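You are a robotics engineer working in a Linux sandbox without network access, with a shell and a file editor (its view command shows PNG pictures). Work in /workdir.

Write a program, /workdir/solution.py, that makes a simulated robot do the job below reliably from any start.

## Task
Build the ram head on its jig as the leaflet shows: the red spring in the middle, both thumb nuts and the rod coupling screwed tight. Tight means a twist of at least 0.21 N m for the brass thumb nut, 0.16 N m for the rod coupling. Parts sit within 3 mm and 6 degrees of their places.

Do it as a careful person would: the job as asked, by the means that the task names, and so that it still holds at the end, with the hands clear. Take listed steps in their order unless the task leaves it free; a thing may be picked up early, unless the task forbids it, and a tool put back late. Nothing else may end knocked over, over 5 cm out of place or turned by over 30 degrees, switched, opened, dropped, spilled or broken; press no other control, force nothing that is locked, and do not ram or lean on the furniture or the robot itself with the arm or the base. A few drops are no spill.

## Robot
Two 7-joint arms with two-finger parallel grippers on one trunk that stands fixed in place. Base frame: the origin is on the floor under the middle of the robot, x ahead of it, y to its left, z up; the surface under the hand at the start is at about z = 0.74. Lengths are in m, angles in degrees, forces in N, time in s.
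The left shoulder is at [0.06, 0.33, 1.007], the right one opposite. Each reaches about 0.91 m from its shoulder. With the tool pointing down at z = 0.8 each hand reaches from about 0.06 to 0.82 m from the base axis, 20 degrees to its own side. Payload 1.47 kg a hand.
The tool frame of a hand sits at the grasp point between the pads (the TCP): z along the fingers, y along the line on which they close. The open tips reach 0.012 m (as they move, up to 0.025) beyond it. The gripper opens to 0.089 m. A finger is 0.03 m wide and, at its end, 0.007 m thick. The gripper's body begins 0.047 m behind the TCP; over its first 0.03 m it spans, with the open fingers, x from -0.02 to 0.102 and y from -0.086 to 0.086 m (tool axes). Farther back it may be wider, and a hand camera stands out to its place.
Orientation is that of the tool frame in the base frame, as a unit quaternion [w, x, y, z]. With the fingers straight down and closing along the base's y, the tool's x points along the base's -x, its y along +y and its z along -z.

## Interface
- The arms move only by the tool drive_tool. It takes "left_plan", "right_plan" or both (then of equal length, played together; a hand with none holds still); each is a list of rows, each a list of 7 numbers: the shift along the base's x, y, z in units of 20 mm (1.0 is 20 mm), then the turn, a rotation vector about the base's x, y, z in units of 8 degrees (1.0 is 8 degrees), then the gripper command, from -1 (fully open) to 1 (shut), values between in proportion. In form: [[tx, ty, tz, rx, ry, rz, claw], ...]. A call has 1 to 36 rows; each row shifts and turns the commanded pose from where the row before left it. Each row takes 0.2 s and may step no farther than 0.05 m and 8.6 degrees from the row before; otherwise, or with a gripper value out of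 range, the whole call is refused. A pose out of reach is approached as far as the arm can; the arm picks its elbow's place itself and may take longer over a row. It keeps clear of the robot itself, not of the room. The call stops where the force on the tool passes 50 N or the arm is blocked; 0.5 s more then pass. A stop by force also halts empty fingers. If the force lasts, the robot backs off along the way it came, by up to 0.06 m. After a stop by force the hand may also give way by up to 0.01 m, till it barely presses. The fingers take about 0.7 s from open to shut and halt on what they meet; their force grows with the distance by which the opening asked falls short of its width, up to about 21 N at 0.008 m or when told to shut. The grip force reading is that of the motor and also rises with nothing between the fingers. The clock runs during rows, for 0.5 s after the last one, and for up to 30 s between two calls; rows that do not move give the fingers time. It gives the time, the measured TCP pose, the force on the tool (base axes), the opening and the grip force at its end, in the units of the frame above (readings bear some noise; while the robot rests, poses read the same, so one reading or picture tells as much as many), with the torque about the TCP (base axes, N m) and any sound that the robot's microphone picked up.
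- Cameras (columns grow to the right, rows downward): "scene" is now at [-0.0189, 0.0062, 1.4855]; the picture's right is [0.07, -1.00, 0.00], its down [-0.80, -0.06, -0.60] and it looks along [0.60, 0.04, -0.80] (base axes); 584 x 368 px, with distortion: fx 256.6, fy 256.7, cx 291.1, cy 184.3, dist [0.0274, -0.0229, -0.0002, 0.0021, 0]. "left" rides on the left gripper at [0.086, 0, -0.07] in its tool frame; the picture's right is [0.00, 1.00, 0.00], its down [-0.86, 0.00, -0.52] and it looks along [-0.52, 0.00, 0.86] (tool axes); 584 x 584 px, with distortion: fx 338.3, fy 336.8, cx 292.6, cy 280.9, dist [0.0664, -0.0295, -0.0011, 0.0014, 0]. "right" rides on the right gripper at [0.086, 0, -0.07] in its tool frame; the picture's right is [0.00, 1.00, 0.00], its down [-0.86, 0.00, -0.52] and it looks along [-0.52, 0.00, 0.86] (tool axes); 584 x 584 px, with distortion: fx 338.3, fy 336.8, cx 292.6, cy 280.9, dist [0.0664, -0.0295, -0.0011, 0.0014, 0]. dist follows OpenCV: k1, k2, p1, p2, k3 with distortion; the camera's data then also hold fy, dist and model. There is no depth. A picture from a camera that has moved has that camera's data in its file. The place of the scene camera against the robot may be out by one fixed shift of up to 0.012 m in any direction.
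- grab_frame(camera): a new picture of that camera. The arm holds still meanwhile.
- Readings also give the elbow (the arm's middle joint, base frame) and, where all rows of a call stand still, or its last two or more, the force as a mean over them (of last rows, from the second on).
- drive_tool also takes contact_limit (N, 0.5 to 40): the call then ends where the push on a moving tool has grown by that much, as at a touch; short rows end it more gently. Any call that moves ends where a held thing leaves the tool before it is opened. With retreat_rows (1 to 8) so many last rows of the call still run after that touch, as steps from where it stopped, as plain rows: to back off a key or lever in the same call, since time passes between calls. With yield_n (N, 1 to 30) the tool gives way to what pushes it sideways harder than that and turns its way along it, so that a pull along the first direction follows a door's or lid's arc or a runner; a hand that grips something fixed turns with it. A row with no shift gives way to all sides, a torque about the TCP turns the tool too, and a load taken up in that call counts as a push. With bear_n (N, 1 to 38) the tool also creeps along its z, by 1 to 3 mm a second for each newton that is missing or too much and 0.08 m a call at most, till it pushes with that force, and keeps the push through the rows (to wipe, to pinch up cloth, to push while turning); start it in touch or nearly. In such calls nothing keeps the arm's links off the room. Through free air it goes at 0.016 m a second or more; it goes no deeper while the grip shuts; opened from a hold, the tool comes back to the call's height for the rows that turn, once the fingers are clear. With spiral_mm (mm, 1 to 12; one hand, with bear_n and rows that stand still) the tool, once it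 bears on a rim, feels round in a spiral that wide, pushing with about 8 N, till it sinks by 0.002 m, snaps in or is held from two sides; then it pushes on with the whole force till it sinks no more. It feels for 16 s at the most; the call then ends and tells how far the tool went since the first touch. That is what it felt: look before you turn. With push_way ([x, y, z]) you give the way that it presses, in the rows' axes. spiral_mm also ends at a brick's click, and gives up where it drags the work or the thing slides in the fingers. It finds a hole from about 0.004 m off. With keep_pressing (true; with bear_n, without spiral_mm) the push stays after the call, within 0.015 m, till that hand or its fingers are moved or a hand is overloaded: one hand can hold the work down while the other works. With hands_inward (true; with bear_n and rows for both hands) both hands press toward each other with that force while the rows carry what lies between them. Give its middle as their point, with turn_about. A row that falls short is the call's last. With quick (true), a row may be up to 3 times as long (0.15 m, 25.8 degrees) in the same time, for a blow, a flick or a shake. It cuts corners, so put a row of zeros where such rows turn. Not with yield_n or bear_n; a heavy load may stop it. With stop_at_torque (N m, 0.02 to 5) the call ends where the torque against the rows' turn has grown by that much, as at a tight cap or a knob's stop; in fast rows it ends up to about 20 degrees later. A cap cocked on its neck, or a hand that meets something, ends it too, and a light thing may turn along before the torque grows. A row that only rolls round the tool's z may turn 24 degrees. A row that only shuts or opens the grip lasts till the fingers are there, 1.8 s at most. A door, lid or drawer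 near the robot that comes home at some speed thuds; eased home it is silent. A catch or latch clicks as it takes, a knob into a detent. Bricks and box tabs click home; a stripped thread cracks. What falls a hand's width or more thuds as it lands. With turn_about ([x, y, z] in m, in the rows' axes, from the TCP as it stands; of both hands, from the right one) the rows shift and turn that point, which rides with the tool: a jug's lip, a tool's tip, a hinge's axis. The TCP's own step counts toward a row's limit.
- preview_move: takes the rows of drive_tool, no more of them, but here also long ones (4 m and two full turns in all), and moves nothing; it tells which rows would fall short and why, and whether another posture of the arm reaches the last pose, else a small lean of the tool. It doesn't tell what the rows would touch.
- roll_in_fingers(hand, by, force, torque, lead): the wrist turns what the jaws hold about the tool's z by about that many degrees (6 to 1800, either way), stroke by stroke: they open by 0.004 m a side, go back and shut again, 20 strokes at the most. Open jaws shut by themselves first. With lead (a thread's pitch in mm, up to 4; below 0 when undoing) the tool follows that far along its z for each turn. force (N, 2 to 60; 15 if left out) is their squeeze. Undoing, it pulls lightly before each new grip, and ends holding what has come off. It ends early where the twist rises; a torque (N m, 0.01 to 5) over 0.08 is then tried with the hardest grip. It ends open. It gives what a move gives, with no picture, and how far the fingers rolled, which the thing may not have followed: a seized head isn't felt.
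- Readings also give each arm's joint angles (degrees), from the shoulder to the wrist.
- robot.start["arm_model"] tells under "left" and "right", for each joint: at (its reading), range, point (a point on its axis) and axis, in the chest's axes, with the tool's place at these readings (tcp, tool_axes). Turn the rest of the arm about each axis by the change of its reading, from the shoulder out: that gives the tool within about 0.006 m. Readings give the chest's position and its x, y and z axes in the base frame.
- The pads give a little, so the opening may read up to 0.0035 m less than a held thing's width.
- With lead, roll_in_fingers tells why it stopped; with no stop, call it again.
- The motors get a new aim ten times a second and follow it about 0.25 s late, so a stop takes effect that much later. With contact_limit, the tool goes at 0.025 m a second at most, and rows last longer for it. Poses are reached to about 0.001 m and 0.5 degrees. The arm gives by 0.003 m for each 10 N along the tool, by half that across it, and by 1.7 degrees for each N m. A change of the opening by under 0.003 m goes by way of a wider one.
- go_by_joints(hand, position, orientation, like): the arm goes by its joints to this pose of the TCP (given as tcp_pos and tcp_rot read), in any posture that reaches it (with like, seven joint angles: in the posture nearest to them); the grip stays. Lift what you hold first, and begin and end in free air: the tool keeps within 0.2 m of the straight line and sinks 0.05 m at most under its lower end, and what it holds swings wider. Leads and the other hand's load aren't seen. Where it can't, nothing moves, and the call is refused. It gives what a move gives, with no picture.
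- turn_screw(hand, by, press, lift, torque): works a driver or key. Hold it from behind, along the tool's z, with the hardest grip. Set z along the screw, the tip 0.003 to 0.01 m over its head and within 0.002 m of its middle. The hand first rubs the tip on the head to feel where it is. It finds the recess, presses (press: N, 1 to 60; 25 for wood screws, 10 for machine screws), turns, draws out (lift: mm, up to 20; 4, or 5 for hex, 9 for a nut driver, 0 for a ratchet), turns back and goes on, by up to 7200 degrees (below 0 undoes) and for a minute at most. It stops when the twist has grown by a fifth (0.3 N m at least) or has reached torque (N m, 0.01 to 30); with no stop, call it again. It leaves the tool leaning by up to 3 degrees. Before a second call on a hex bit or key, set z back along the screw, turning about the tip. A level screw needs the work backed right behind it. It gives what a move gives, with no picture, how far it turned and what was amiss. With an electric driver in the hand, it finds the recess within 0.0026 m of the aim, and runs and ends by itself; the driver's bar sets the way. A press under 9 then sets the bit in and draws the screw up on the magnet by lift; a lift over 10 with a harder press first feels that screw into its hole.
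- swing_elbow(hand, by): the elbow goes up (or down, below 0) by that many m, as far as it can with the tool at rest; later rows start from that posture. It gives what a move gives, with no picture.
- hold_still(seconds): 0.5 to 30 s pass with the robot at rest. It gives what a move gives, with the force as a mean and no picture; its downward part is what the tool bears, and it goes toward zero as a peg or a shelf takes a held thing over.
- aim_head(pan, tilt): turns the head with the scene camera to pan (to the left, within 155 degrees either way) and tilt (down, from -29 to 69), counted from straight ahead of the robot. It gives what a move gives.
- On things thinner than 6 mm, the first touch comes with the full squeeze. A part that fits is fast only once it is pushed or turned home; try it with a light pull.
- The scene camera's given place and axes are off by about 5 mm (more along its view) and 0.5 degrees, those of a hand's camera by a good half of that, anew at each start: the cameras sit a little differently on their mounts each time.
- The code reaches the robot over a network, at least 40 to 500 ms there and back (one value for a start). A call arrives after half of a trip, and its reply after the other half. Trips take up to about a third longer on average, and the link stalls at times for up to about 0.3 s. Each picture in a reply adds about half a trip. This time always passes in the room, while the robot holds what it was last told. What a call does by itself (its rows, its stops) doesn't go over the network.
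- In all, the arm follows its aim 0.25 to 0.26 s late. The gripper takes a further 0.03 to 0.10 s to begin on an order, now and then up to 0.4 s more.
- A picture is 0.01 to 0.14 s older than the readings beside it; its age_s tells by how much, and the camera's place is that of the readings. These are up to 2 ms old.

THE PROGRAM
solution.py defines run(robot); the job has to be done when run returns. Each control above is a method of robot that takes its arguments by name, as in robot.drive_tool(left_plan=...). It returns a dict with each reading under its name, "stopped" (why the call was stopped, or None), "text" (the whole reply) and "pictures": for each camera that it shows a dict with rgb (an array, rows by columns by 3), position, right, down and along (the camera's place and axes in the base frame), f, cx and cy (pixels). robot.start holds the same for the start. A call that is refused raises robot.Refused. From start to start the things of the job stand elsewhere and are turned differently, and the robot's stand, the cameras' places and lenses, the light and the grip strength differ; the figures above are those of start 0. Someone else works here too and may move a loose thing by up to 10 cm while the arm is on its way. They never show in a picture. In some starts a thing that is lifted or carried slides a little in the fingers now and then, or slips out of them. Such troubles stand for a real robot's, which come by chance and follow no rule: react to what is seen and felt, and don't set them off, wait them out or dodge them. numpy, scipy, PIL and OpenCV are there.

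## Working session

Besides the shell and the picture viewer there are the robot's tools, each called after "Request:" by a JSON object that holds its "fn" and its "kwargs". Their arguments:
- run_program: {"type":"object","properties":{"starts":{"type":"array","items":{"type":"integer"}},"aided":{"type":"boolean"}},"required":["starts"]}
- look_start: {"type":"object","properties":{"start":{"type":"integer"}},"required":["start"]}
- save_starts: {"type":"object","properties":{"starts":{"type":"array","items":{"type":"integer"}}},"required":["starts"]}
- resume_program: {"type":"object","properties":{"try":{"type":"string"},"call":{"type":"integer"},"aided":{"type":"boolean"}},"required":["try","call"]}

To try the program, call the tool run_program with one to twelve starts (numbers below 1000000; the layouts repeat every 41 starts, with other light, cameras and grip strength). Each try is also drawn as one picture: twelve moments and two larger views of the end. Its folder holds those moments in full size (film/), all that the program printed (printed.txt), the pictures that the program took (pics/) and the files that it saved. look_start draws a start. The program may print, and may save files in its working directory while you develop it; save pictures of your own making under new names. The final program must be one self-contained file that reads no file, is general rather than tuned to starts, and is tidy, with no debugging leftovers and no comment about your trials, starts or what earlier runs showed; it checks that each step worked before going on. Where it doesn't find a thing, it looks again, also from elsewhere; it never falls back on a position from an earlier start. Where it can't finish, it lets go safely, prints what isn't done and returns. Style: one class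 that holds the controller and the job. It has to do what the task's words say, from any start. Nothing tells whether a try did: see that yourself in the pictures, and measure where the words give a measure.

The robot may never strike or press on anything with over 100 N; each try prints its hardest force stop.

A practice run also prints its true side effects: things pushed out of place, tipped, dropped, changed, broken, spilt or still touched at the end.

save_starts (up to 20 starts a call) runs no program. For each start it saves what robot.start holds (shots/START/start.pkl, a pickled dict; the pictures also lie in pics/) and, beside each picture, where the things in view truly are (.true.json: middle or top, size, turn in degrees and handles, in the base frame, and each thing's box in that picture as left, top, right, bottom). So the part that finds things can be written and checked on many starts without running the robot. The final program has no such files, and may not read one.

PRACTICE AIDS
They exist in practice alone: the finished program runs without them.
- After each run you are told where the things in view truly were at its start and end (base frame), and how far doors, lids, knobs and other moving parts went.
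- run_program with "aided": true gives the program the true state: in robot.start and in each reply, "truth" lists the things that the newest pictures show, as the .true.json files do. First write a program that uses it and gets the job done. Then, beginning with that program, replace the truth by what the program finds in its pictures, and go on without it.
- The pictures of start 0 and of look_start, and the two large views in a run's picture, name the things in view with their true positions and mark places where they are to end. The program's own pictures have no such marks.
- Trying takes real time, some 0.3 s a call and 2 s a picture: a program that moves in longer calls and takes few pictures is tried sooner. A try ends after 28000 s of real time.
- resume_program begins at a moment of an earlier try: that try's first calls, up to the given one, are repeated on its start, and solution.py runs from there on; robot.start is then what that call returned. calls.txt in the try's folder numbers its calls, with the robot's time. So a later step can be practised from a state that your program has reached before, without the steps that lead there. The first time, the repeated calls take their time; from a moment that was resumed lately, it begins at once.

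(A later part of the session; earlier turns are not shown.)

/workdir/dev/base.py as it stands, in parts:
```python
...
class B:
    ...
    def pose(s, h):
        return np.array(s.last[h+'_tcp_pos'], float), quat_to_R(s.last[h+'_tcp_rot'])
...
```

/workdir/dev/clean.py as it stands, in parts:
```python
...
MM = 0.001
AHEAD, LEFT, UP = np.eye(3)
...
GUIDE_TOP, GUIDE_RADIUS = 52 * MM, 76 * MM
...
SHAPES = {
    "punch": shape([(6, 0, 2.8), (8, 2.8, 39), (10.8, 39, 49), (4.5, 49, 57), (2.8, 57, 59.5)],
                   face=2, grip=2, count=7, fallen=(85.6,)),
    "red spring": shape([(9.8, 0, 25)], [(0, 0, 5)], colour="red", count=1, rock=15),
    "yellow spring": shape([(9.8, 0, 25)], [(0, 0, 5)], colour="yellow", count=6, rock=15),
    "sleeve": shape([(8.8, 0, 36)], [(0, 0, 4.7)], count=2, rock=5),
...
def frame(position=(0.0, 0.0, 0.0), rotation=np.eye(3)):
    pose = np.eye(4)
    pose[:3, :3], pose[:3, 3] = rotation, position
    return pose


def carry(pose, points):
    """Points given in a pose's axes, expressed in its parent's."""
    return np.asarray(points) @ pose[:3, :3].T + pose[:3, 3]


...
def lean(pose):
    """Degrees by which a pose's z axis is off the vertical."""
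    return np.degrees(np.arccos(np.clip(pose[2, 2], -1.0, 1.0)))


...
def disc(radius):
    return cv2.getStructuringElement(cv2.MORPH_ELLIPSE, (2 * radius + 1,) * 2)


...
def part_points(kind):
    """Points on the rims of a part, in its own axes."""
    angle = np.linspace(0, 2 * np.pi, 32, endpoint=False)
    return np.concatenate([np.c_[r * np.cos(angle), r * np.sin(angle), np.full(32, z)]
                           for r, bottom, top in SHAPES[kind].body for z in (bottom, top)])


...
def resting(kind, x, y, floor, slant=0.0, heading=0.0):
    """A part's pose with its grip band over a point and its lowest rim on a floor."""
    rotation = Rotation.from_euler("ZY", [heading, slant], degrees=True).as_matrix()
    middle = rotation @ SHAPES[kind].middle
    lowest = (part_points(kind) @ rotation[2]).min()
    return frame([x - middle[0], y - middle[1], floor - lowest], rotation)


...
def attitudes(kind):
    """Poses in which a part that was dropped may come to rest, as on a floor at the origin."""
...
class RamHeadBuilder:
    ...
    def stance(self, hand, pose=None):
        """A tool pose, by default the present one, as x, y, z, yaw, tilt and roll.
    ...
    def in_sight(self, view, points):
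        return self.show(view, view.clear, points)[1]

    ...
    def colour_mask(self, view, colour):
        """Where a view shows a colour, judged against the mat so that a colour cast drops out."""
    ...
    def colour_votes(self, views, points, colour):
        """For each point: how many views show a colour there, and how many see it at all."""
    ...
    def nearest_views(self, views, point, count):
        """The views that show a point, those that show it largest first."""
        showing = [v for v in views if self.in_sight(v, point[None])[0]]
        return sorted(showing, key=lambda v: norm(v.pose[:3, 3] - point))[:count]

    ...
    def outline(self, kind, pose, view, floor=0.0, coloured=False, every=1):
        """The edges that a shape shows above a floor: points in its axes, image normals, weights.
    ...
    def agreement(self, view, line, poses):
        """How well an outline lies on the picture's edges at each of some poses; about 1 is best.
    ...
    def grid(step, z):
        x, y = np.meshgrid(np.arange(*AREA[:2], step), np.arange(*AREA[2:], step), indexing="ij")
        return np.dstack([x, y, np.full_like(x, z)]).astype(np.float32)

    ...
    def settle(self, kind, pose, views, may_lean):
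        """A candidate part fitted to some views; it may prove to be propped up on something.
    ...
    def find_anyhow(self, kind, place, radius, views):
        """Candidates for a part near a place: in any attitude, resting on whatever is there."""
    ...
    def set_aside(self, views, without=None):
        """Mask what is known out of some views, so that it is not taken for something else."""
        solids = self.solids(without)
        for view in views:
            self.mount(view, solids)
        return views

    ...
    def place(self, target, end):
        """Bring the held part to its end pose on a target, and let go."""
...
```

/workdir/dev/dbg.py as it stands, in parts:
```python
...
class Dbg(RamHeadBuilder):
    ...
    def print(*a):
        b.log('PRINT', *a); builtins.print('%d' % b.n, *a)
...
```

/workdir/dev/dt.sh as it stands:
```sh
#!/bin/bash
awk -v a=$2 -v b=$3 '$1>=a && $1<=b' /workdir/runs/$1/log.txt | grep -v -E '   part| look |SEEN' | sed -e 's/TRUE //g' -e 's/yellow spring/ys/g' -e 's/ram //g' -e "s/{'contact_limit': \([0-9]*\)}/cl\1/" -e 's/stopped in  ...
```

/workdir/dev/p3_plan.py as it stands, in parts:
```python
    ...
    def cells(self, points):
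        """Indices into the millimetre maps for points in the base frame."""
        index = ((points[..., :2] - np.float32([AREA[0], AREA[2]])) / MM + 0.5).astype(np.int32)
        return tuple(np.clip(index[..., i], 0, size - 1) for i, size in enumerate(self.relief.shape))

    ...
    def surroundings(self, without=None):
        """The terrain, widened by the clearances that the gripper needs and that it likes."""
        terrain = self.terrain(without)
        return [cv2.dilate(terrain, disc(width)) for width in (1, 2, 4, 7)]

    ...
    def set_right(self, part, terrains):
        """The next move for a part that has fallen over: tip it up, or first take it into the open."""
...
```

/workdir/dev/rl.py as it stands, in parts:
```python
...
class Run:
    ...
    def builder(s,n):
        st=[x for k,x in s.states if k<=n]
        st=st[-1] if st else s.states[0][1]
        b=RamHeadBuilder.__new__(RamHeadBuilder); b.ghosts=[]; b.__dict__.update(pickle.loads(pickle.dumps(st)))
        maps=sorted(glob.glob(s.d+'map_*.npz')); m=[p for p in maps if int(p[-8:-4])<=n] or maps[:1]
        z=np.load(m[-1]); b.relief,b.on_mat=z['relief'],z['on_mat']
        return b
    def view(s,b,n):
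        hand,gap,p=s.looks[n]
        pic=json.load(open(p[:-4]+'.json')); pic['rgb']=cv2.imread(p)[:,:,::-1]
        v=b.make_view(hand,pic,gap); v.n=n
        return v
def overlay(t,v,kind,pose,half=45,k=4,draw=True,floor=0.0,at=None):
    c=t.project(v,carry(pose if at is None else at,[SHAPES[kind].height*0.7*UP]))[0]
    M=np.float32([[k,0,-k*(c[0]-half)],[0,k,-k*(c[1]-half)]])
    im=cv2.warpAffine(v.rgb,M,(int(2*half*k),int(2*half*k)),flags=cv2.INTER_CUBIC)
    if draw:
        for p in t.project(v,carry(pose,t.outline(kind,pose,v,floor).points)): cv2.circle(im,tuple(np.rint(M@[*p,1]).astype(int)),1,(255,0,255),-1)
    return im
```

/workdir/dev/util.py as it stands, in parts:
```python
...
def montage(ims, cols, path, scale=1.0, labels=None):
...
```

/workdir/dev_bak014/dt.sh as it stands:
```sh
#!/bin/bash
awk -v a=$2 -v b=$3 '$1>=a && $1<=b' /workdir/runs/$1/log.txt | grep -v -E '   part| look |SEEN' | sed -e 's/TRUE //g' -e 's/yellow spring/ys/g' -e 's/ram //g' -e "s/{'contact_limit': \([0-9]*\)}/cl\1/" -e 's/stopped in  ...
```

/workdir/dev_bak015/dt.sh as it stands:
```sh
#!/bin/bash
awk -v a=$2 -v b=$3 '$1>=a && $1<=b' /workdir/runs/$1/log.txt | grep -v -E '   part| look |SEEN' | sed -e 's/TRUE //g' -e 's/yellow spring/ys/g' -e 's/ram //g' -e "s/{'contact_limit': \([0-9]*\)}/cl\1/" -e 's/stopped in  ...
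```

```bash
cd /workdir/dev; ./dt.sh 015_start52 330 375 250
```

```text
 330 634.1 . drive right 6 [ 0.7138 -0.2876 0.9753] [-179.8 35.1 -0. ] gap 0.0888 F [0.1 -0.1 1.1] J [-20 18 25 110 -24 20 21] E [ 0.2 -0.36 1.28] 
 333 637.2 . drive right 6 [ 0.7114 -0.4836 0.9695] [-180.3 35. -0.1] gap 0.0888 F [-0.6 0.9 -0.3] J [-47 23 35 106 -8 21 -10] E [ 0.19 -0.42 1.26] 
 338 665.1 . drive right 12 [ 0.5928 -0.1497 0.9456] [-241.6 0. 0. ] gap 0.0888 F [0.4 1.4 -0.5] J [-18 24 44 96 -18 67 92] E [ 0.22 -0.34 1.26] 
 341 670.3 . drive right 12 [ 0.5773 -0.1578 0.9061] [-161.4 30.1 0.4] gap 0.0888 F [-0.1 0.1 -0.5] J [-40 10 57 134 -29 12 22] E [ 0.15 -0.34 1.29] 
 344 674.6 . drive right 12 [ 0.5943 -0.1551 0.9429] [-81.7 -0.1 -0.2] gap 0.0888 F [0.0 -0.9 -0.6] J [-35 38 70 94 -37 74 -57] E [ 0.25 -0.4 1.23] 
 347 681.2 . drive right 20 [ 0.3288 -0.1502 0.8788] [-226.8 -0.3 -0. ] gap 0.0888 F [-1.0 0.4 0.0] J [-106 28 139 153 -22 51 98] E [ 0.06 -0.44 1.28] 
 350 685.8 . drive right 12 [ 0.3173 -0.159 0.8455] [-146.1 30. 0.3] gap 0.0888 F [-0.3 -1.3 -0.5] J [-136 32 147 177 -72 6 47] E [-0. -0.43 1.28] 
 353 687.8 . drive right 10 [ 0.3173 -0.1589 0.8458] [-146.3 29.8 0.2] gap 0.0888 F [-0.1 0.5 -0.1] J [-136 32 147 177 -71 6 47] E [-0. -0.43 1.28] 
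 354 688.5 . drive right 9 [ 0.3173 -0.1589 0.8458] [-146.3 29.8 0.2] gap 0.0888 F [0.4 0.7 0.1] J [-136 32 147 177 -71 6 47] E [-0. -0.43 1.28] 
 354 688.5 PRINT Setback: the right arm fell short of its goal
 355 689.4 . drive right 10 [ 0.3173 -0.1589 0.8458] [-146.3 29.8 0.2] gap 0.0888 F [0.2 -0.6 -0.3] J [-136 32 147 177 -71 6 47] E [-0. -0.43 1.28] 
 356 690.2 . drive right 9 [ 0.3173 -0.1589 0.8458] [-146.3 29.8 0.2] gap 0.0888 F [0.4 0.0 0.0] J [-136 32 147 177 -71 6 47] E [-0. -0.43 1.28] 
 356 690.2 PRINT Setback: the right arm fell short of its goal
 357 691.1 . drive right 10 [ 0.3173 -0.1589 0.8458] [-146.3 29.8 0.2] gap 0.0888 F [0.9 0.0 0.5] J [-136 32 147 177 -71 6 47] E [-0. -0.43 1.28] 
 358 691.8 . drive right 9 [ 0.3173 -0.1589 0.8458] [-146.3 29.8 0.2] gap 0.0888 F [0.2 0.4 -0.3] J [-136 32 147 177 -71 6 47] E [-0. -0.43 1.28] 
 358 691.8 PRINT Setback: the right arm fell short of its goal
 359 692.7 . drive right 10 [ 0.3173 -0.1589 0.8458] [-146.3 29.8 0.2] gap 0.0888 F [0.3 0.3 -0.1] J [-136 32 147 177 -71 6 47] E [-0. -0.43 1.28] 
 360 693.5 . drive right 9 [ 0.3173 -0.1589 0.8458] [-146.3 29.8 0.2] gap 0.0888 F [0.4 0.0 0.5] J [-136 32 147 177 -71 6 47] E [-0. -0.43 1.28] 
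 360 693.5 PRINT Setback: the right arm fell short of its goal
 361 694.4 . drive right 10 [ 0.3173 -0.1589 0.8458] [-146.3 29.8 0.2] gap 0.0888 F [0.5 -0.1 0.8] J [-136 32 147 177 -71 6 47] E [-0. -0.43 1.28] 
 362 695.1 . drive right 9 [ 0.3173 -0.1589 0.8458] [-146.3 29.8 0.2] gap 0.0888 F [0.6 0.1 -0.2] J [-136 32 147 177 -71 6 47] E [-0. -0.43 1.28] 
 362 695.1 PRINT Setback: the right arm fell short of its goal
 363 696.0 . drive right 10 [ 0.3173 -0.1589 0.8458] [-146.3 29.8 0.2] gap 0.0888 F [1.2 -0.1 0.6] J [-136 32 147 177 -71 6 47] E [-0. -0.43 1.28] 
 364 696.8 . drive right 9 [ 0.3173 -0.1589 0.8458] [-146.3 29.8 0.2] gap 0.0888 F [0.4 -0.2 0.4] J [-136 32 147 177 -71 6 47] E [-0. -0.43 1.28] 
 364 696.8 PRINT Setback: the right arm fell short of its goal
 364 696.8 PRINT Traceback (most recent call last):
 364 696.8 END real 1162
```

```bash
cd /workdir/dev; ./dt.sh 015_start55 305 328 250
```

```text
 305 642.4 HUNT punch [0.46 0.113 0.75 ] r 0.032 views [299 302 305] 19s [(0.65 86) (0.65 86) (0.65 83) (0.58 86)]
 305 642.4 cands 0.6 took [('punch' 0.65 86 [0.461 0.115 0.751])] left [('punch' 0.65 86 [0.461 0.115 0.751]) ('punch' 0.65 83 [0.46 0.115 0.752]) ('punch' 0.6 86 [0.551 0.091 0.751])]
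 306 661.8 . drive left 26 [0.7453 0.3954 0.8777] [265.9 0.1 0.2] gap 0.0889 F [-0.6 -0.5 -0.4] J [20 65 -62 53 54 85 61] E [0.33 0.28 1.11] 
 309 666.5 . drive left 12 [0.8191 0.4055 0.8445] [185.5 30.2 0.1] gap 0.0889 F [0.5 0.1 -0.5] J [26 61 -49 74 64 38 -32] E [0.32 0.25 1.12] 
 312 671.2 . drive left 12 [0.7545 0.4016 0.8787] [105.6 0.2 0. ] gap 0.0889 F [0.0 0.0 1.4] J [11 62 -43 46 38 82 -93] E [0.34 0.31 1.11] 
 314 672.4 HUNT punch [0.905 0.414 0.75 ] r 0.032 views [308 311 314] 12s [(0.18 86) (0.15 54) (0.13 54) (0.07 86)]
 315 685.9 . drive left 12 [0.3291 0.4507 1.0485] [90.2 -0.3 0.2] gap 0.0889 F [0.8 0.0 -0.2] J [34 -51 -38 134 -28 91 -82] E [-0.09 0.47 1.23] 
 316 692.0 . drive right 22 [ 0.7547 -0.3203 0.9574] [-259.4 -0.1 -0.2] gap 0.0889 F [0.4 1.2 -0.1] J [2 62 -5 24 5 94 79] E [ 0.34 -0.33 1.1 ] 
 319 695.3 . drive right 3 [ 0.7536 -0.3203 0.9576] [-259.4 -0.2 -0. ] gap 0.0889 F [0.3 0.1 -0.7] J [2 60 -5 26 4 94 79] E [ 0.34 -0.32 1.11] 
 320 696.3 . drive right 3 [ 0.7514 -0.3205 0.9661] [-259.4 -0.1 -0.3] gap 0.0889 F [-0.1 0.7 0.3] J [1 58 -2 30 2 92 80] E [ 0.33 -0.33 1.12] 
 320 696.3 PRINT Setback: the right arm fell short of its goal
 321 699.5 . drive right 12 [ 0.5119 -0.4794 0.993 ] [-179.7 11.9 0. ] gap 0.0889 F [0.1 0.0 -1.1] J [-15 -8 -5 124 4 52 -22] E [ 0.07 -0.34 1.3 ] 
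 324 702.9 . drive right 6 [ 0.5131 -0.2902 0.9935] [-179.9 11.9 0.1] gap 0.0889 F [0.5 -0.2 0.1] J [-6 -13 10 129 2 51 4] E [ 0.05 -0.32 1.3 ] 
 327 706.3 . drive right 6 [ 0.5127 -0.0996 0.9936] [-180. 11.9 0.1] gap 0.0889 F [-0.1 -0.2 0.1] J [4 -1 26 117 -6 54 32] E [ 0.1 -0.3 1.3] 
```

```bash
cd /workdir/dev; grep -E "HUNT|cands|ODD|PRINT|FORCED|MOVE" ../runs/015_start47/log.txt | sed -e 's/  */ /g' | cut -c1-260 | head -70; cat c1.py a8.py
```

```text
 65 102.4 MOVE punch #0 right SEAT cost 0.0 from [0.454 0.138 0.797] yaw 0 tilt 0 to [0.61 0.07 0.819] yaw -10 tilt 0 across 0 depth 12.0 (7s, real 292)
 72 143.2 FORCED DROP punch part 0.00 foot [0.4537 0.1388 0.8152]
 74 145.6 PRINT Setback: the part slipped out of the fingers
 133 264.0 HUNT punch [0.885 0.538 0.749] r 0.034 views [127, 130, 133] 16s [(0.27, 54), (0.12, 86), (0.12, 86), (0.1, 86)]
 142 292.8 HUNT punch [0.48 0.02 0.749] r 0.034 views [136, 139, 142] 25s [(0.65, 85), (0.64, 86), (0.41, 60), (0.36, 54)]
 142 292.8 cands 0.6 took [('punch', 0.65, 85, [0.481, 0.022, 0.752])] left [('punch', 0.64, 86, [0.482, 0.022, 0.75]), ('punch', 0.41, 60, [0.476, 0.018, 0.766]), ('punch', 0.36, 54, [0.48, 0.02, 0.762])]
 142 292.8 cands 0.45 took [] left [('punch', 0.64, 86, [0.482, 0.022, 0.75]), ('punch', 0.41, 60, [0.476, 0.018, 0.766]), ('punch', 0.36, 54, [0.48, 0.02, 0.762])]
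 142 292.8 ODDTRUE ram punch [0.481, 0.022, 0.75] tilt 85
 142 292.8 ODD punch [ 0.4957 -0.004 0.749 ] lean 85 score 0.65
 142 292.8 MOVE punch #0 left SEAT cost 0.0 from [0.401 0.048 0.797] yaw 60 tilt 0 to [0.61 0.07 0.819] yaw 70 tilt 0 across 0 depth 12.0 (1s, real 560)
 160 331.9 MOVE punch #1 left SEAT cost 0.0 from [0.446 0.287 0.797] yaw 90 tilt 0 to [0.652 0.07 0.819] yaw 80 tilt 0 across 0 depth 12.0 (1s, real 603)
 178 358.6 MOVE punch #2 left SEAT cost 0.1 from [0.6 0.2 0.797] yaw 90 tilt 0 to [0.631 0.106 0.819] yaw 140 tilt 0 across 0 depth 12.0 (0s, real 635)
 187 372.3 FORCED DROP punch part 0.94 foot [0.6271 0.1124 0.8657]
 189 374.7 PRINT Setback: the part slipped out of the fingers
 246 481.4 HUNT punch [0.48 0.019 0.749] r 0.033 views [240, 243, 246] 16s [(0.65, 86), (0.6, 79), (0.45, 61), (0.39, 39)]
 246 481.4 cands 0.6 took [('punch', 0.65, 86, [0.481, 0.021, 0.75])] left [('punch', 0.6, 79, [0.48, 0.021, 0.753]), ('punch', 0.45, 61, [0.48, 0.018, 0.76]), ('punch', 0.39, 39, [0.482, 0.012, 0.767])]
 257 518.5 HUNT punch [0.894 0.536 0.749] r 0.031 views [251, 254, 257] 9s [(0.27, 54), (0.22, 86), (0.12, 91), (0.11, 86)]
 266 541.7 HUNT punch [0.61 0.07 0.802] r 0.120 views [260, 263, 266] 47s [(0.43, 36), (0.4, 54), (0.33, 68), (0.24, 36)]
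 275 587.8 HUNT punch [0.696 0.407 0.74 ] r 0.100 views [269, 272, 275] 47s [(0.22, 36), (0.22, 18), (0.21, 86), (0.21, 18)]
 284 632.4 HUNT punch [0.538 0.326 0.749] r 0.130 views [278, 281, 284] 42s [(0.37, 92), (0.29, 54), (0.14, 74), (0.12, 86)]
 284 632.4 cands 0.45 took [('punch', 0.45, 61, [0.48, 0.018, 0.76])] left [('punch', 0.6, 79, [0.48, 0.021, 0.753]), ('punch', 0.43, 36, [0.662, 0.026, 0.778]), ('punch', 0.4, 54, [0.644, 0.047, 0.813])]
 284 632.4 ODDTRUE ram punch [0.481, 0.022, 0.75] tilt 85
 284 632.4 ODDTRUE ram punch [0.652, 0.034, 0.802] tilt 85
 284 632.4 ODD punch [ 0.4947 -0.0046 0.7477] lean 86 score 0.65
 284 632.4 ODD punch [ 0.4948 -0.0035 0.7455] lean 61 score 0.45
 284 632.4 MOVE punch #2 left SEAT cost 0.7 from [0.488 0.188 0.807] yaw 80 tilt 0 to [0.631 0.106 0.829] yaw 110 tilt 0 across 0 depth 2.0 (5s, real 1138)
 302 686.2 MOVE punch #3 left SEAT cost 0.2 from [0.687 0.254 0.797] yaw 120 tilt 0 to [0.589 0.106 0.819] yaw 30 tilt 0 across 0 depth 12.0 (0s, real 1192)
 321 713.0 MOVE punch #4 left SEAT cost 0.5 from [0.749 0.143 0.8 ] yaw 30 tilt -5 to [0.567 0.07 0.822] yaw 30 tilt -5 across 0 depth 8.5 (0s, real 1227)
 340 738.2 MOVE punch #5 left stop 61>86 w16 p14 cost 10.1 from [ 0.496 -0.006 0.771] yaw 125 tilt -35 to [0.388 0.058 0.772] yaw 120 tilt -10 across -32 depth -2.4 (22s, real 1281)
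 344 760.4 PRINT Setback: the punch is not where it was seen
 401 866.4 HUNT punch [0.48 0.021 0.749] r 0.034 views [395, 398, 401] 17s [(0.65, 86), (0.54, 75), (0.5, 62), (0.38, 36)]
 412 907.7 HUNT punch [0.892 0.537 0.749] r 0.032 views [406, 409, 412] 14s [(0.18, 86), (0.13, 91), (0.12, 86), (0.1, 86)]
 421 936.6 HUNT punch [0.61 0.07 0.802] r 0.120 views [415, 418, 421] 39s [(0.42, 36), (0.4, 54), (0.27, 31), (0.26, 36)]
 430 982.5 HUNT punch [0.696 0.406 0.74 ] r 0.100 views [424, 427, 430] 73s [(0.23, 82), (0.22, 18), (0.2, 18), (0.2, 72)]
 439 1027.1 HUNT punch [0.538 0.326 0.749] r 0.130 views [433, 436, 439] 66s [(0.37, 93), (0.29, 54), (0.19, 86), (0.17, 86)]
 439 1027.1 cands 0.45 took [('punch', 0.65, 86, [0.481, 0.022, 0.75])] left [('punch', 0.54, 75, [0.48, 0.022, 0.755]), ('punch', 0.5, 62, [0.48, 0.018, 0.76]), ('punch', 0.42, 36, [0.662, 0.025, 0.778])]
 439 1027.1 ODDTRUE ram punch [0.481, 0.022, 0.75] tilt 85
 439 1027.1 ODDTRUE ram punch [0.652, 0.034, 0.802] tilt 85
 439 1027.1 ODD punch [ 0.4951 -0.0042 0.7477] lean 86 score 0.65
 439 1027.1 MOVE punch #5 left stop 86>86 w60 p14 cost 1.8 from [0.476 0.019 0.766] yaw 29 tilt 0 to [0.393 0.085 0.766] yaw 30 tilt 0 across -5 depth 6.0 (7s, real 1801)
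 454 1080.7 MOVE punch #5 left stop 86>0 w22 p14 cost 8.4 from [0.385 0.109 0.771] yaw 120 tilt 50 to [0.4 0.083 0.796] yaw 120 tilt -36 across -9 depth 4.0 (1s, real 1856)
 470 1106.7 MOVE punch #5 left SEAT cost 0.0 from [0.39 0.1 0.797] yaw 120 tilt 0 to [0.589 0.034 0.819] yaw 140 tilt 0 across 0 depth 12.0 (0s, real 1886)
 488 1130.5 PRINT Setback: no loose punch was found
 547 1254.6 HUNT punch [0.888 0.54 0.749] r 0.032 views [541, 544, 547] 12s [(0.14, 86), (0.14, 86), (0.11, 86), (0.1, 86)]
 556 1281.6 HUNT punch [0.61 0.07 0.802] r 0.120 views [550, 553, 556] 55s [(0.4, 54), (0.38, 36), (0.16, 86), (0.14, 86)]
 565 1328.2 HUNT punch [0.696 0.407 0.74 ] r 0.100 views [559, 562, 565] 71s [(0.22, 18), (0.22, 86), (0.21, 18), (0.21, 18)]
 574 1372.8 HUNT punch [0.538 0.326 0.749] r 0.130 views [568, 571, 574] 81s [(0.2, 86), (0.18, 86), (0.17, 61), (0.14, 86)]
 574 1372.8 cands 0.45 took [] left [('punch', 0.4, 54, [0.645, 0.047, 0.813]), ('punch', 0.38, 36, [0.662, 0.025, 0.778]), ('punch', 0.22, 18, [0.633, 0.404, 0.777])]
 574 1372.8 ODDTRUE ram punch [0.652, 0.034, 0.802] tilt 85
 574 1372.8 PRINT Setback: no loose punch was found
 633 1520.0 HUNT punch [0.893 0.536 0.749] r 0.032 views [627, 630, 633] 14s [(0.25, 90), (0.14, 86), (0.13, 86), (0.1, 86)]
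 642 1548.5 HUNT punch [0.61 0.07 0.802] r 0.120 views [636, 639, 642] 53s [(0.4, 54), (0.4, 36), (0.27, 36), (0.17, 86)]
 651 1594.3 HUNT punch [0.696 0.407 0.74 ] r 0.100 views [645, 648, 651] 55s [(0.25, 36), (0.22, 86), (0.22, 18), (0.21, 54)]
 660 1638.9 HUNT punch [0.538 0.326 0.749] r 0.130 views [654, 657, 660] 57s [(0.33, 49), (0.21, 80), (0.19, 74), (0.15, 86)]
 660 1638.9 cands 0.45 took [] left [('punch', 0.4, 54, [0.645, 0.049, 0.813]), ('punch', 0.4, 36, [0.662, 0.025, 0.778]), ('punch', 0.33, 49, [0.499, 0.274, 0.795])]
 660 1638.9 ODDTRUE ram punch [0.652, 0.034, 0.802] tilt 85
 660 1638.9 PRINT Setback: no loose punch was found
 719 1784.9 HUNT punch [0.887 0.539 0.749] r 0.033 views [713, 716, 719] 11s [(0.11, 86), (0.1, 87), (0.09, 86), (0.08, 86)]
 728 1809.9 HUNT punch [0.61 0.07 0.802] r 0.120 views [722, 725, 728] 42s [(0.43, 54), (0.21, 30), (0.17, 54), (0.16, 86)]
 737 1856.2 HUNT punch [0.696 0.406 0.74 ] r 0.100 views [731, 734, 737] 72s [(0.23, 78), (0.22, 18), (0.21, 54), (0.21, 18)]
 746 1900.9 HUNT punch [0.538 0.326 0.749] r 0.130 views [740, 743, 746] 56s [(0.28, 0), (0.28, 54), (0.25, 86), (0.2, 86)]
 746 1900.9 cands 0.45 took [] left [('punch', 0.43, 54, [0.644, 0.048, 0.813]), ('punch', 0.28, 0, [0.5, 0.304, 0.802]), ('punch', 0.28, 54, [0.499, 0.273, 0.794])]
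 746 1900.9 ODDTRUE ram punch [0.652, 0.034, 0.802] tilt 85
 746 1900.9 PRINT Setback: no loose punch was found
 805 2044.2 HUNT punch [0.895 0.539 0.749] r 0.028 views [799, 802, 805] 11s [(0.11, 86), (0.1, 86), (0.1, 93), (0.08, 86)]
 814 2069.5 HUNT punch [0.61 0.07 0.802] r 0.120 views [808, 811, 814] 34s [(0.44, 54), (0.42, 30), (0.31, 72), (0.15, 54)]
 823 2116.1 HUNT punch [0.696 0.407 0.74 ] r 0.100 views [817, 820, 823] 63s [(0.22, 18), (0.22, 86), (0.21, 54), (0.21, 18)]
 832 2160.8 HUNT punch [0.538 0.326 0.749] r 0.130 views [826, 829, 832] 56s [(0.29, 36), (0.19, 86), (0.17, 97), (0.15, 61)]
 832 2160.8 cands 0.45 took [] left [('punch', 0.44, 54, [0.644, 0.048, 0.813]), ('punch', 0.42, 30, [0.662, 0.026, 0.777]), ('punch', 0.31, 72, [0.644, 0.055, 0.814])]
 832 2160.8 ODDTRUE ram punch [0.652, 0.034, 0.802] tilt 85
from rl import *
name=sys.argv[1]; ns=[int(a) for a in sys.argv[2:]]
r=Run(name)
ks=[k for k in r.looks if ns[0]<=k<=ns[1]]
print(ks)
ims=[cv2.imread(r.looks[k][2]) for k in ks]
while len(ims)%3: ims.append(0*ims[0])
im=np.vstack([np.hstack(ims[i:i+3]) for i in range(0,len(ims),3)])
cv2.imwrite('/tmp/m.png',im)
from rl import *
CASES={'A':('3',175,'punch',(0.631,-0.014,0.802)),'A2':('3',248,'punch',(0.631,-0.014,0.802)),'A3':('3',424,'punch',(0.631,-0.014,0.802)),
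 'C':('8',362,'red spring',(0.666,-0.101,0.803)),'D':('7',677,'yellow spring',(0.729,-0.112,0.818)),'E':('18',1386,'coupling',(0.63,-0.168,0.849)),
 'Dn':('7',677,'punch',None),'Ds':('7',677,'sleeve',None),'En':('18',1386,'thumb nut',None),'Cn':('8',362,'punch',None),'An':('3',64,'punch',None),'Bn':('8',156,'punch',None)}
def case(c,radius=0.12,show=False):
    name,n,kind,true=CASES[c]
    r=Run('014_start'+name); b=r.builder(max(n,65))
    b.relief[b.stamp(np.zeros_like(b.relief),b.solids()[:4])>0]=b.bench
    if name=='7' and n>600:
        for s in b.seats[:7]: s.filled=True
    b.loose=[p for p in b.loose if lean(p.pose)<1 and p.score>0.4 and apart(p.pose[:3,3],b.jig[:3,3])>0.1]
    ks=[k for k in r.looks if k<=n+1][-4:-1]
    V=b.set_aside([r.view(b,k) for k in ks])
    T=time.time(); F=b.find_anyhow(kind,b.jig[:3,3],radius,V)
    F.sort(key=lambda f:-f.score)
    out=[]
    for f in F[:5]:
        c0=carry(f.pose,SHAPES[kind].height/2*UP)
        out.append('%.2f%s L%.0f'%(f.score,'' if true is None or norm(c0-true)>0.012 else '*%.0f'%(1000*norm(c0-true)),lean(f.pose)))
    print('  ',c,kind,'%.0fs'%(time.time()-T),' | '.join(out),flush=True)
    if show:
        ims=[overlay(b,v,kind,f.pose,half=75,k=2) for f in F[:3] for v in V]
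        for v in V:
            w=Record(**vars(v)); w.rgb=(v.rgb*(0.4+0.6*(v.clear[...,None]>0))).astype(np.uint8); ims.append(overlay(b,w,kind,F[0].pose,half=75,k=2,draw=False))
        montage(ims,3,'/tmp/m.png')
    return b,V,F
if __name__=='__main__':
    for var in sys.argv[1].split('/'):
        pass
        for c in sys.argv[2].split(','): case(c,show=len(sys.argv)>3)
```

```bash
cd /workdir/dev; python3 c1.py 015_start47 260 266; python3 - <<'E'
import cv2
im=cv2.imread('/tmp/m.png'); print(im.shape)
E
```

```text
[260, 263, 266]
(584, 1752, 3)
```

View /tmp/m.png

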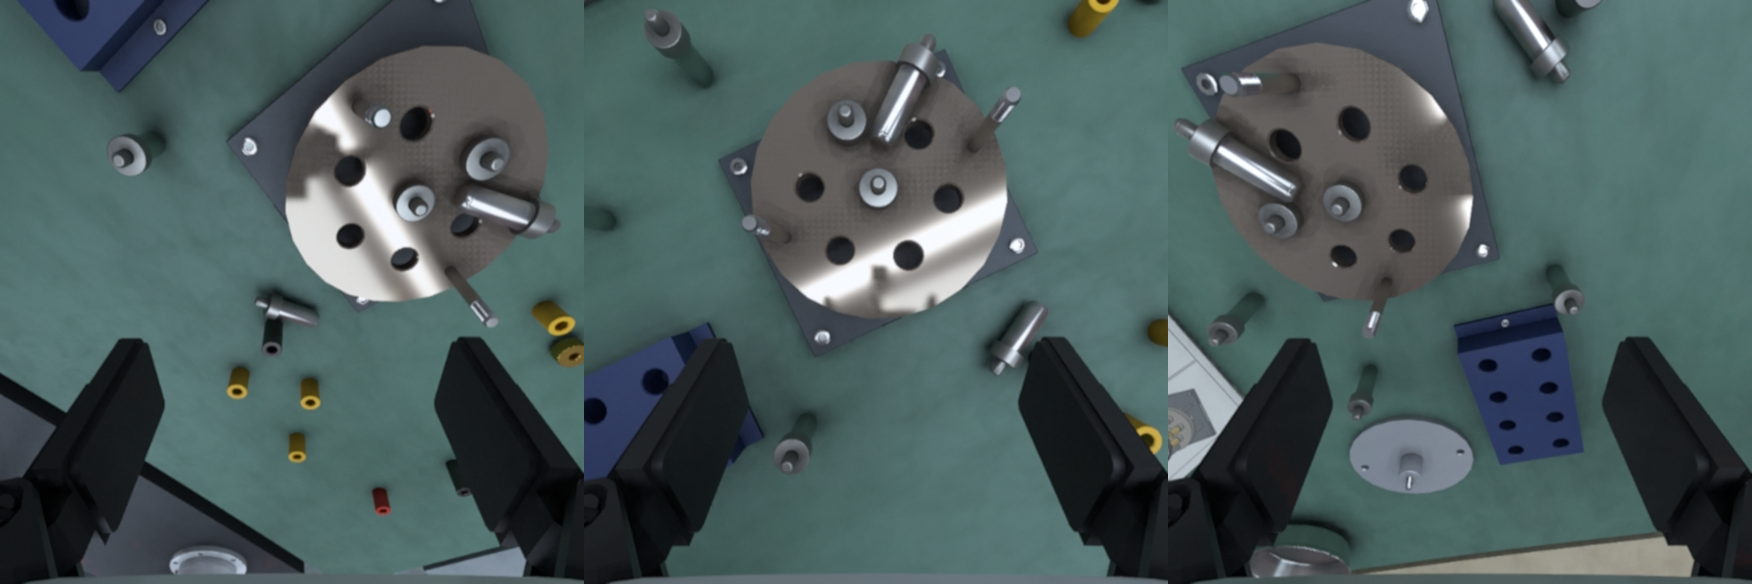

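```bash
cd /workdir/dev; cat > d1.py <<'E'
from rl import *
r=Run('015_start47'); b=r.builder(266)
V=b.set_aside([r.view(b,k) for k in (260,263,266)])
kind='punch'; form=SHAPES[kind]
# true pose by fit
best=[]
for h in range(0,360,10):
    p=resting(kind,0,0,b.bench+GUIDE_TOP,85.6,h); c=carry(p,form.height/2*UP); p[:2,3]+=np.array([0.652,0.034])-c[:2]
    best.append((np.mean([b.agreement(v,b.outline(kind,p,v,coloured=True),p[None])[0] for v in V]),h,p))
s,h,p=max(best,key=lambda x:x[0]); print(s,h)
f=b.settle(kind,p,V,True); print(f.score,lean(f.pose),carry(f.pose,form.middle),carry(f.pose,form.height/2*UP))
terrain=b.terrain(); points=b.grid(2*MM,0.0); points[...,2]=terrain[::2,::2]+0.01
shown,seen=b.colour_votes(V,points,'grey')
likely = cv2.dilate(cv2.erode((shown > 0.4 * seen).view(np.uint8), disc(1)), disc(7)) > 0
m=carry(f.pose,form.middle); i,j=b.cells(m); print('likely',likely[i//2,j//2],'terrain',terrain[i,j])
rims=carry(f.pose,part_points(kind)[::2]); d=terrain[b.cells(rims)]-rims[:,2]; print('raise',np.sort(d)[-8:]*1000)
T=time.time(); F=b.find_anyhow(kind,b.jig[:3,3]+0.062*UP,0.12,V); print(time.time()-T,[(round(x.score,2),round(lean(x.pose)),carry(x.pose,form.height/2*UP).round(3)) for x in F])
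ims=[overlay(b,v,kind,f.pose,half=75,k=3) for v in V]
for v in V:
    w=Record(**vars(v)); w.rgb=(v.rgb*(0.4+0.6*(v.clear[...,None]>v.pose[2,3]-0.80))).astype(np.uint8); w.rgb[...,0]|=(b.colour_mask(v,'grey')*64).astype(np.uint8); ims.append(overlay(b,w,kind,f.pose,half=75,k=3,draw=False))
montage(ims,3,'/tmp/m.png')
E
python3 d1.py
```

```text
0.4742247941666531 310
0.63580114818043 85.6 [0.6608 0.0231 0.803 ] [0.6522 0.0345 0.802 ]
likely True terrain 0.79109204
raise [-2.3869 -1.6197 -1.6197 -1.5672 -1.4217 -1.4217 -0.8145 -0.8   ]
57.7036874294281 [(np.float64(0.4), 54, array([0.644, 0.047, 0.813])), (np.float64(0.0), 86, array([0.643, 0.18 , 0.753])), (np.float64(0.0), 18, array([0.642, 0.149, 0.781])), (np.float64(0.33), 68, array([0.645, 0.055, 0.811])), (np.float64(0.0), 86, array([0.613, 0.143, 0.801])), (np.float64(0.24), 36, array([0.671, 0.14 , 0.778])), (np.float64(0.43), 36, array([0.662, 0.026, 0.778])), (np.float64(0.0), 86, array([0.641, 0.168, 0.792])), (np.float64(0.17), 54, array([0.645, 0.145, 0.812])), (np.float64(0.0), 86, array([0.631, 0.169, 0.792]))]
```

View /tmp/m.png

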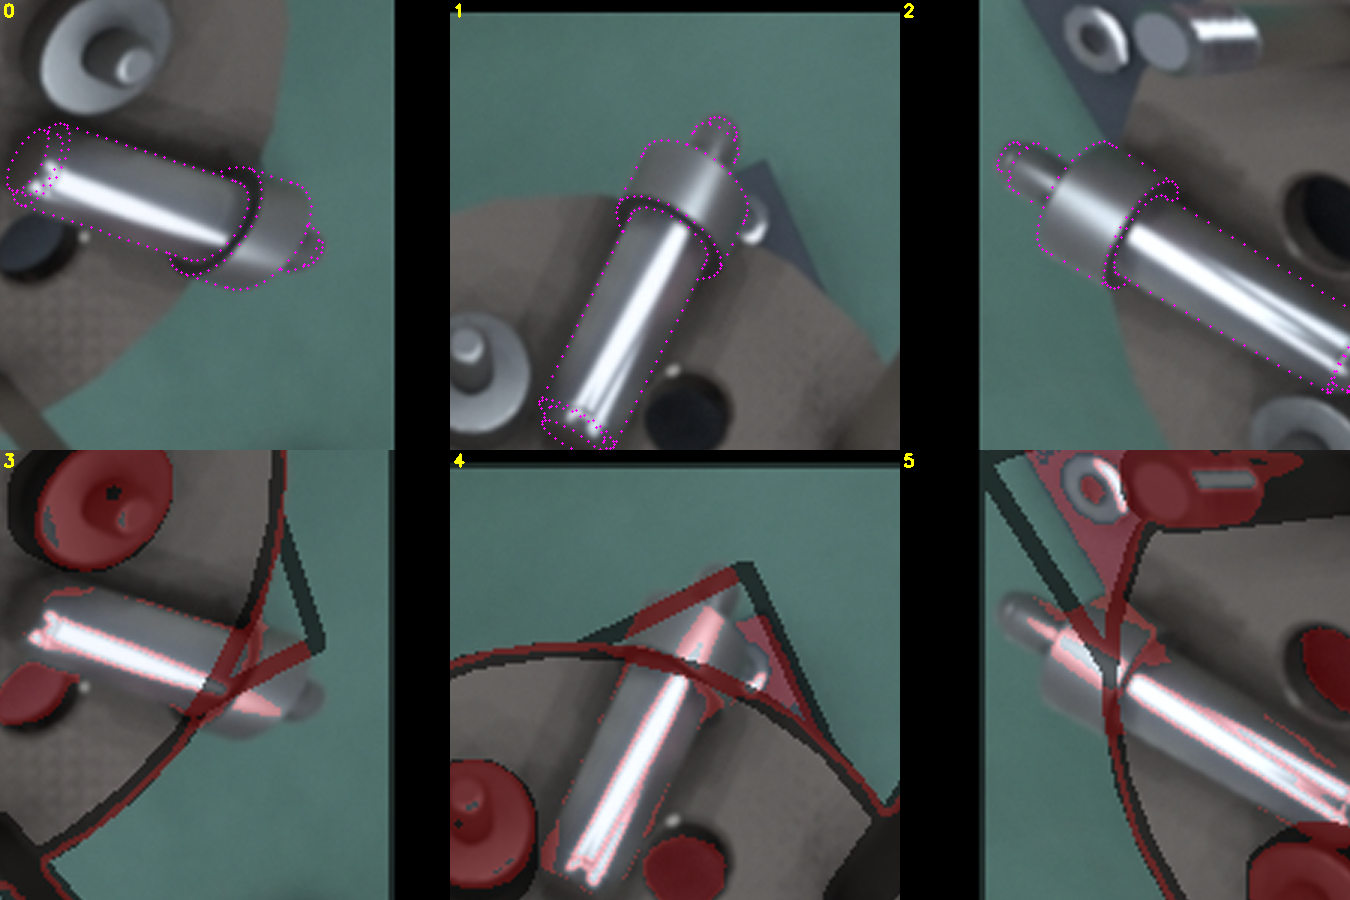

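```bash
cd /workdir/dev; cat > d2.py <<'E'
from rl import *
r=Run('015_start47'); self=b=r.builder(266)
views=V=b.set_aside([r.view(b,k) for k in (260,263,266)])
kind='punch'; place=b.jig[:3,3]+0.062*UP; radius=0.12
form, terrain = SHAPES[kind], self.terrain()
points = self.grid(2 * MM, 0.0)
points[..., 2] = terrain[::2, ::2] + form.grip[1:].mean().clip(max=10 * MM)
shown, seen = self.colour_votes(views, points, form.colour)
likely = cv2.dilate(cv2.erode((shown > 0.4 * seen).view(np.uint8), disc(1)), disc(7)) > 0
spots = points[likely & (norm(points[..., :2] - place[:2], axis=2) < radius)]
tiles = ((spots[:, :2] - place[:2]) // 0.04) @ [1, 100]
print(len(spots),len(np.unique(tiles)),len(attitudes(kind)))
blurred = [Record(**{**vars(v), "edges": 1.6 * cv2.GaussianBlur(v.edges, (0, 0), 1.4)}) for v in views]
found = []
for tile in (spots[tiles == index] for index in np.unique(tiles)):
    near = self.nearest_views(blurred, tile.mean(0), 3)
    if norm(tile[:,:2]-[0.6608,0.0231],axis=1).min()<0.002: print('true tile',len(tile),tile.mean(0),len(near))
    for pose in attitudes(kind) if near else ():
        rims = carry(pose, part_points(kind)[::2])
        rims = rims[rims[:, 2] < form.width] + tile[:, None] * [1, 1, 0]
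        poses = np.tile(pose, (len(tile), 1, 1))
        poses[:, :3, 3] += np.c_[tile[:, :2], (terrain[self.cells(rims)] - rims[..., 2]).max(1)]
        typical = frame(poses[:, :3, 3].mean(0), pose[:3, :3])
        scores = np.mean([self.agreement(v, self.outline(kind, typical, v, coloured=True, every=4), poses) for v in near], 0)
        found.append((scores.max(), poses[scores.argmax()],len(near)))
found.sort(key=lambda f:-f[0])
for i,(s,p,n) in enumerate(found[:400]):
    c=carry(p,form.height/2*UP); t=norm(c-[0.652,0.034,0.802])<0.005 and lean(p)>80
    if i<14 or t: print(i,'%.2f'%s,round(lean(p)),c.round(3),n,'TRUE' if t else '')
E
python3 d2.py
```

```text
6476 35 171
true tile 393 [0.6707 0.0107 0.7695] 0
0 0.48 54 [0.644 0.048 0.813] 3 
1 0.44 18 [0.642 0.149 0.781] 1 
2 0.44 72 [0.644 0.055 0.814] 3 
3 0.43 36 [0.672 0.143 0.778] 1 
4 0.42 36 [0.662 0.027 0.778] 3 
5 0.42 54 [0.645 0.145 0.812] 1 
6 0.41 36 [0.664 0.026 0.778] 3 
7 0.41 86 [0.643 0.18  0.753] 1 
8 0.41 36 [0.626 0.154 0.813] 1 
9 0.40 54 [0.641 0.045 0.813] 3 
10 0.40 54 [0.642 0.046 0.813] 3 
11 0.40 86 [0.613 0.142 0.801] 1 
12 0.39 54 [0.663 0.029 0.794] 3 
13 0.39 18 [0.547 0.008 0.781] 2 
75 0.34 86 [0.652 0.034 0.801] 3 TRUE
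```

```bash
cd /workdir/dev; grep -E "HUNT|cands|ODD|PRINT|FORCED|PARTS" ../runs/015_start43/log.txt | sed -e 's/  */ /g' | cut -c1-220 | sed -n 1,32p; python3 c1.py 015_start43 275 281
```

```text
 88 171.2 HUNT punch [0.653 0.194 0.75 ] r 0.034 views [82, 85, 88] 25s [(0.62, 86), (0.62, 86), (0.54, 79), (0.54, 79)]
 88 171.2 cands 0.6 took [('punch', 0.62, 86, [0.652, 0.192, 0.751])] left [('punch', 0.62, 86, [0.652, 0.192, 0.751]), ('punch', 0.54, 79, [0.651, 0.191, 0.754]), ('punch', 0.54, 79, [0.651, 0.191, 0.754])]
 88 171.2 cands 0.45 took [] left [('punch', 0.62, 86, [0.652, 0.192, 0.751]), ('punch', 0.54, 79, [0.651, 0.191, 0.754]), ('punch', 0.54, 79, [0.651, 0.191, 0.754])]
 88 171.2 ODDTRUE ram punch [0.653, 0.191, 0.75] tilt 85
 88 171.2 PARTS 157s jig [0.7093 0.0706 0.7412] yaw 0.01 missing {} views [5, 8, 11, 14, 17, 20, 25, 28, 31, 34, 37, 40, 43, 46, 49, 52, 57, 60, 63, 66]
 88 171.2 ODD punch [0.6525 0.4237 0.7412] lean 0 score 0.60
 88 171.2 ODD punch [0.6482 0.221 0.749 ] lean 86 score 0.62
 114 246.9 FORCED DROP punch part 0.88 foot [0.7203 0.0899 0.8658]
 116 250.1 PRINT Setback: the part slipped out of the fingers
 176 362.0 HUNT punch [0.652 0.193 0.75 ] r 0.033 views [170, 173, 176] 25s [(0.64, 86), (0.63, 86), (0.54, 79), (0.54, 79)]
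 176 362.0 cands 0.6 took [('punch', 0.64, 86, [0.652, 0.192, 0.751])] left [('punch', 0.63, 86, [0.652, 0.192, 0.751]), ('punch', 0.54, 79, [0.652, 0.192, 0.754]), ('punch', 0.54, 79, [0.652, 0.192, 0.754])]
 185 393.9 HUNT punch [0.709 0.071 0.803] r 0.120 views [179, 182, 185] 100s [(0.68, 0), (0.61, 5), (0.6, 7), (0.24, 36)]
 185 393.9 cands 0.6 took [('punch', 0.68, 0, [0.719, 0.09, 0.822])] left [('punch', 0.63, 86, [0.652, 0.192, 0.751]), ('punch', 0.61, 5, [0.721, 0.09, 0.824]), ('punch', 0.6, 7, [0.721, 0.091, 0.824])]
 185 393.9 cands 0.45 took [] left [('punch', 0.63, 86, [0.652, 0.192, 0.751]), ('punch', 0.61, 5, [0.721, 0.09, 0.824]), ('punch', 0.6, 7, [0.721, 0.091, 0.824])]
 185 393.9 ODDTRUE ram punch [0.653, 0.191, 0.75] tilt 85
 185 393.9 PARTS 237s jig [0.7093 0.0706 0.7412] yaw 0.01 missing {} views [119, 122, 125, 128, 131, 134, 139, 142, 145, 148, 151, 154]
 185 393.9 ODD punch [0.6482 0.221 0.749 ] lean 86 score 0.64
 185 393.9 ODD punch [0.7192 0.09 0.7924] lean 0 score 0.68
 208 470.3 FORCED DROP punch part 0.89 foot [0.7191 0.0619 0.8653]
 210 473.0 PRINT Setback: the part slipped out of the fingers
 270 581.8 HUNT punch [0.652 0.194 0.75 ] r 0.034 views [264, 267, 270] 20s [(0.64, 86), (0.63, 86), (0.63, 86), (0.56, 79)]
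 270 581.8 cands 0.6 took [('punch', 0.64, 86, [0.652, 0.191, 0.751])] left [('punch', 0.63, 86, [0.652, 0.191, 0.751]), ('punch', 0.63, 86, [0.652, 0.191, 0.751]), ('punch', 0.56, 79, [0.651, 0.191, 0.754])]
 281 611.8 HUNT punch [ 0.872 -0.033 0.75 ] r 0.022 views [273, 277, 281] 6s [(0.19, 36), (0.16, 49), (0.15, 36), (0.13, 18)]
 290 630.6 HUNT punch [0.709 0.071 0.803] r 0.120 views [284, 287, 290] 41s [(0.25, 36), (0.23, 36), (0.21, 36), (0.19, 54)]
 299 675.9 HUNT punch [0.817 0.275 0.741] r 0.100 views [293, 296, 299] 53s [(0.21, 18), (0.2, 18), (0.2, 18), (0.19, 86)]
 308 720.5 HUNT punch [0.638 0.324 0.75 ] r 0.130 views [302, 305, 308] 51s [(0.33, 92), (0.33, 18), (0.32, 54), (0.31, 7)]
 308 720.5 cands 0.45 took [] left [('punch', 0.63, 86, [0.652, 0.191, 0.751]), ('punch', 0.63, 86, [0.652, 0.191, 0.751]), ('punch', 0.56, 79, [0.651, 0.191, 0.754])]
 308 720.5 ODDTRUE ram punch [0.893, -0.044, 0.75] tilt 85
 308 720.5 ODDTRUE ram punch [0.653, 0.191, 0.75] tilt 85
 308 720.5 PARTS 388s jig [0.7093 0.0706 0.7412] yaw 0.01 missing {'punch': 1} views [213, 216, 219, 222, 225, 228, 233, 236, 239, 242, 245, 248]
 308 720.5 ODD punch [0.6481 0.2208 0.749 ] lean 86 score 0.64
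 432 931.5 PRINT Setback: no loose punch was found
[277, 281]
```

View /tmp/m.png

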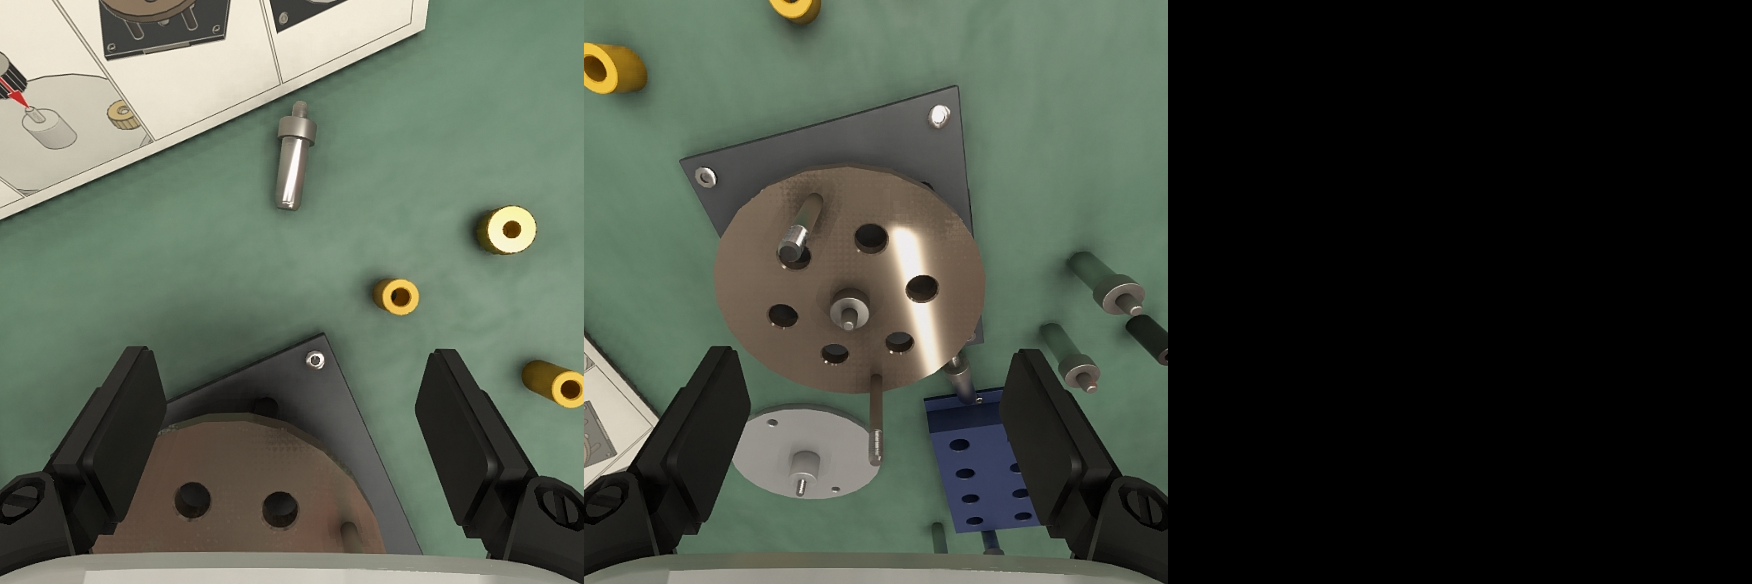

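```bash
cd /workdir/dev; cat > d3.py <<'E'
from rl import *
import rl
r=Run('015_start43'); self=b=r.builder(281)
V=b.set_aside([r.view(b,k) for k in (273,277,281)])
place=np.array([0.872,-0.033,0.75])
print([bool(b.in_sight(v,place[None])[0]) for v in V])
V2=b.nearest_views(V,place,3)
F=b.find_anyhow('punch',place,0.045,V2); F.sort(key=lambda f:-f.score)
print([(round(x.score,2),round(lean(x.pose)),carry(x.pose,0.03*UP).round(3)) for x in F[:4]])
rl.REACH=0.92
p=F[0]; b.loose.append(p)
T=time.time(); m=b.set_right(p,b.surroundings(p)); print(time.time()-T,m and (m.hand,m.cost,b.stance(m.hand,m.pick),m.grip.width,lean(m.target.ends[0])))
ims=[overlay(b,v,'punch',F[0].pose,half=75,k=3) for v in V]
montage(ims,3,'/tmp/m.png')
E
python3 d3.py
```

```text
[False, True, False]
[(np.float64(0.78), 86, array([ 0.893, -0.044,  0.751])), (np.float64(0.67), 72, array([ 0.891, -0.044,  0.757])), (np.float64(0.58), 36, array([ 0.885, -0.039,  0.769])), (np.float64(0.47), 54, array([ 0.889, -0.041,  0.764]))]
5.8761701583862305 None
```

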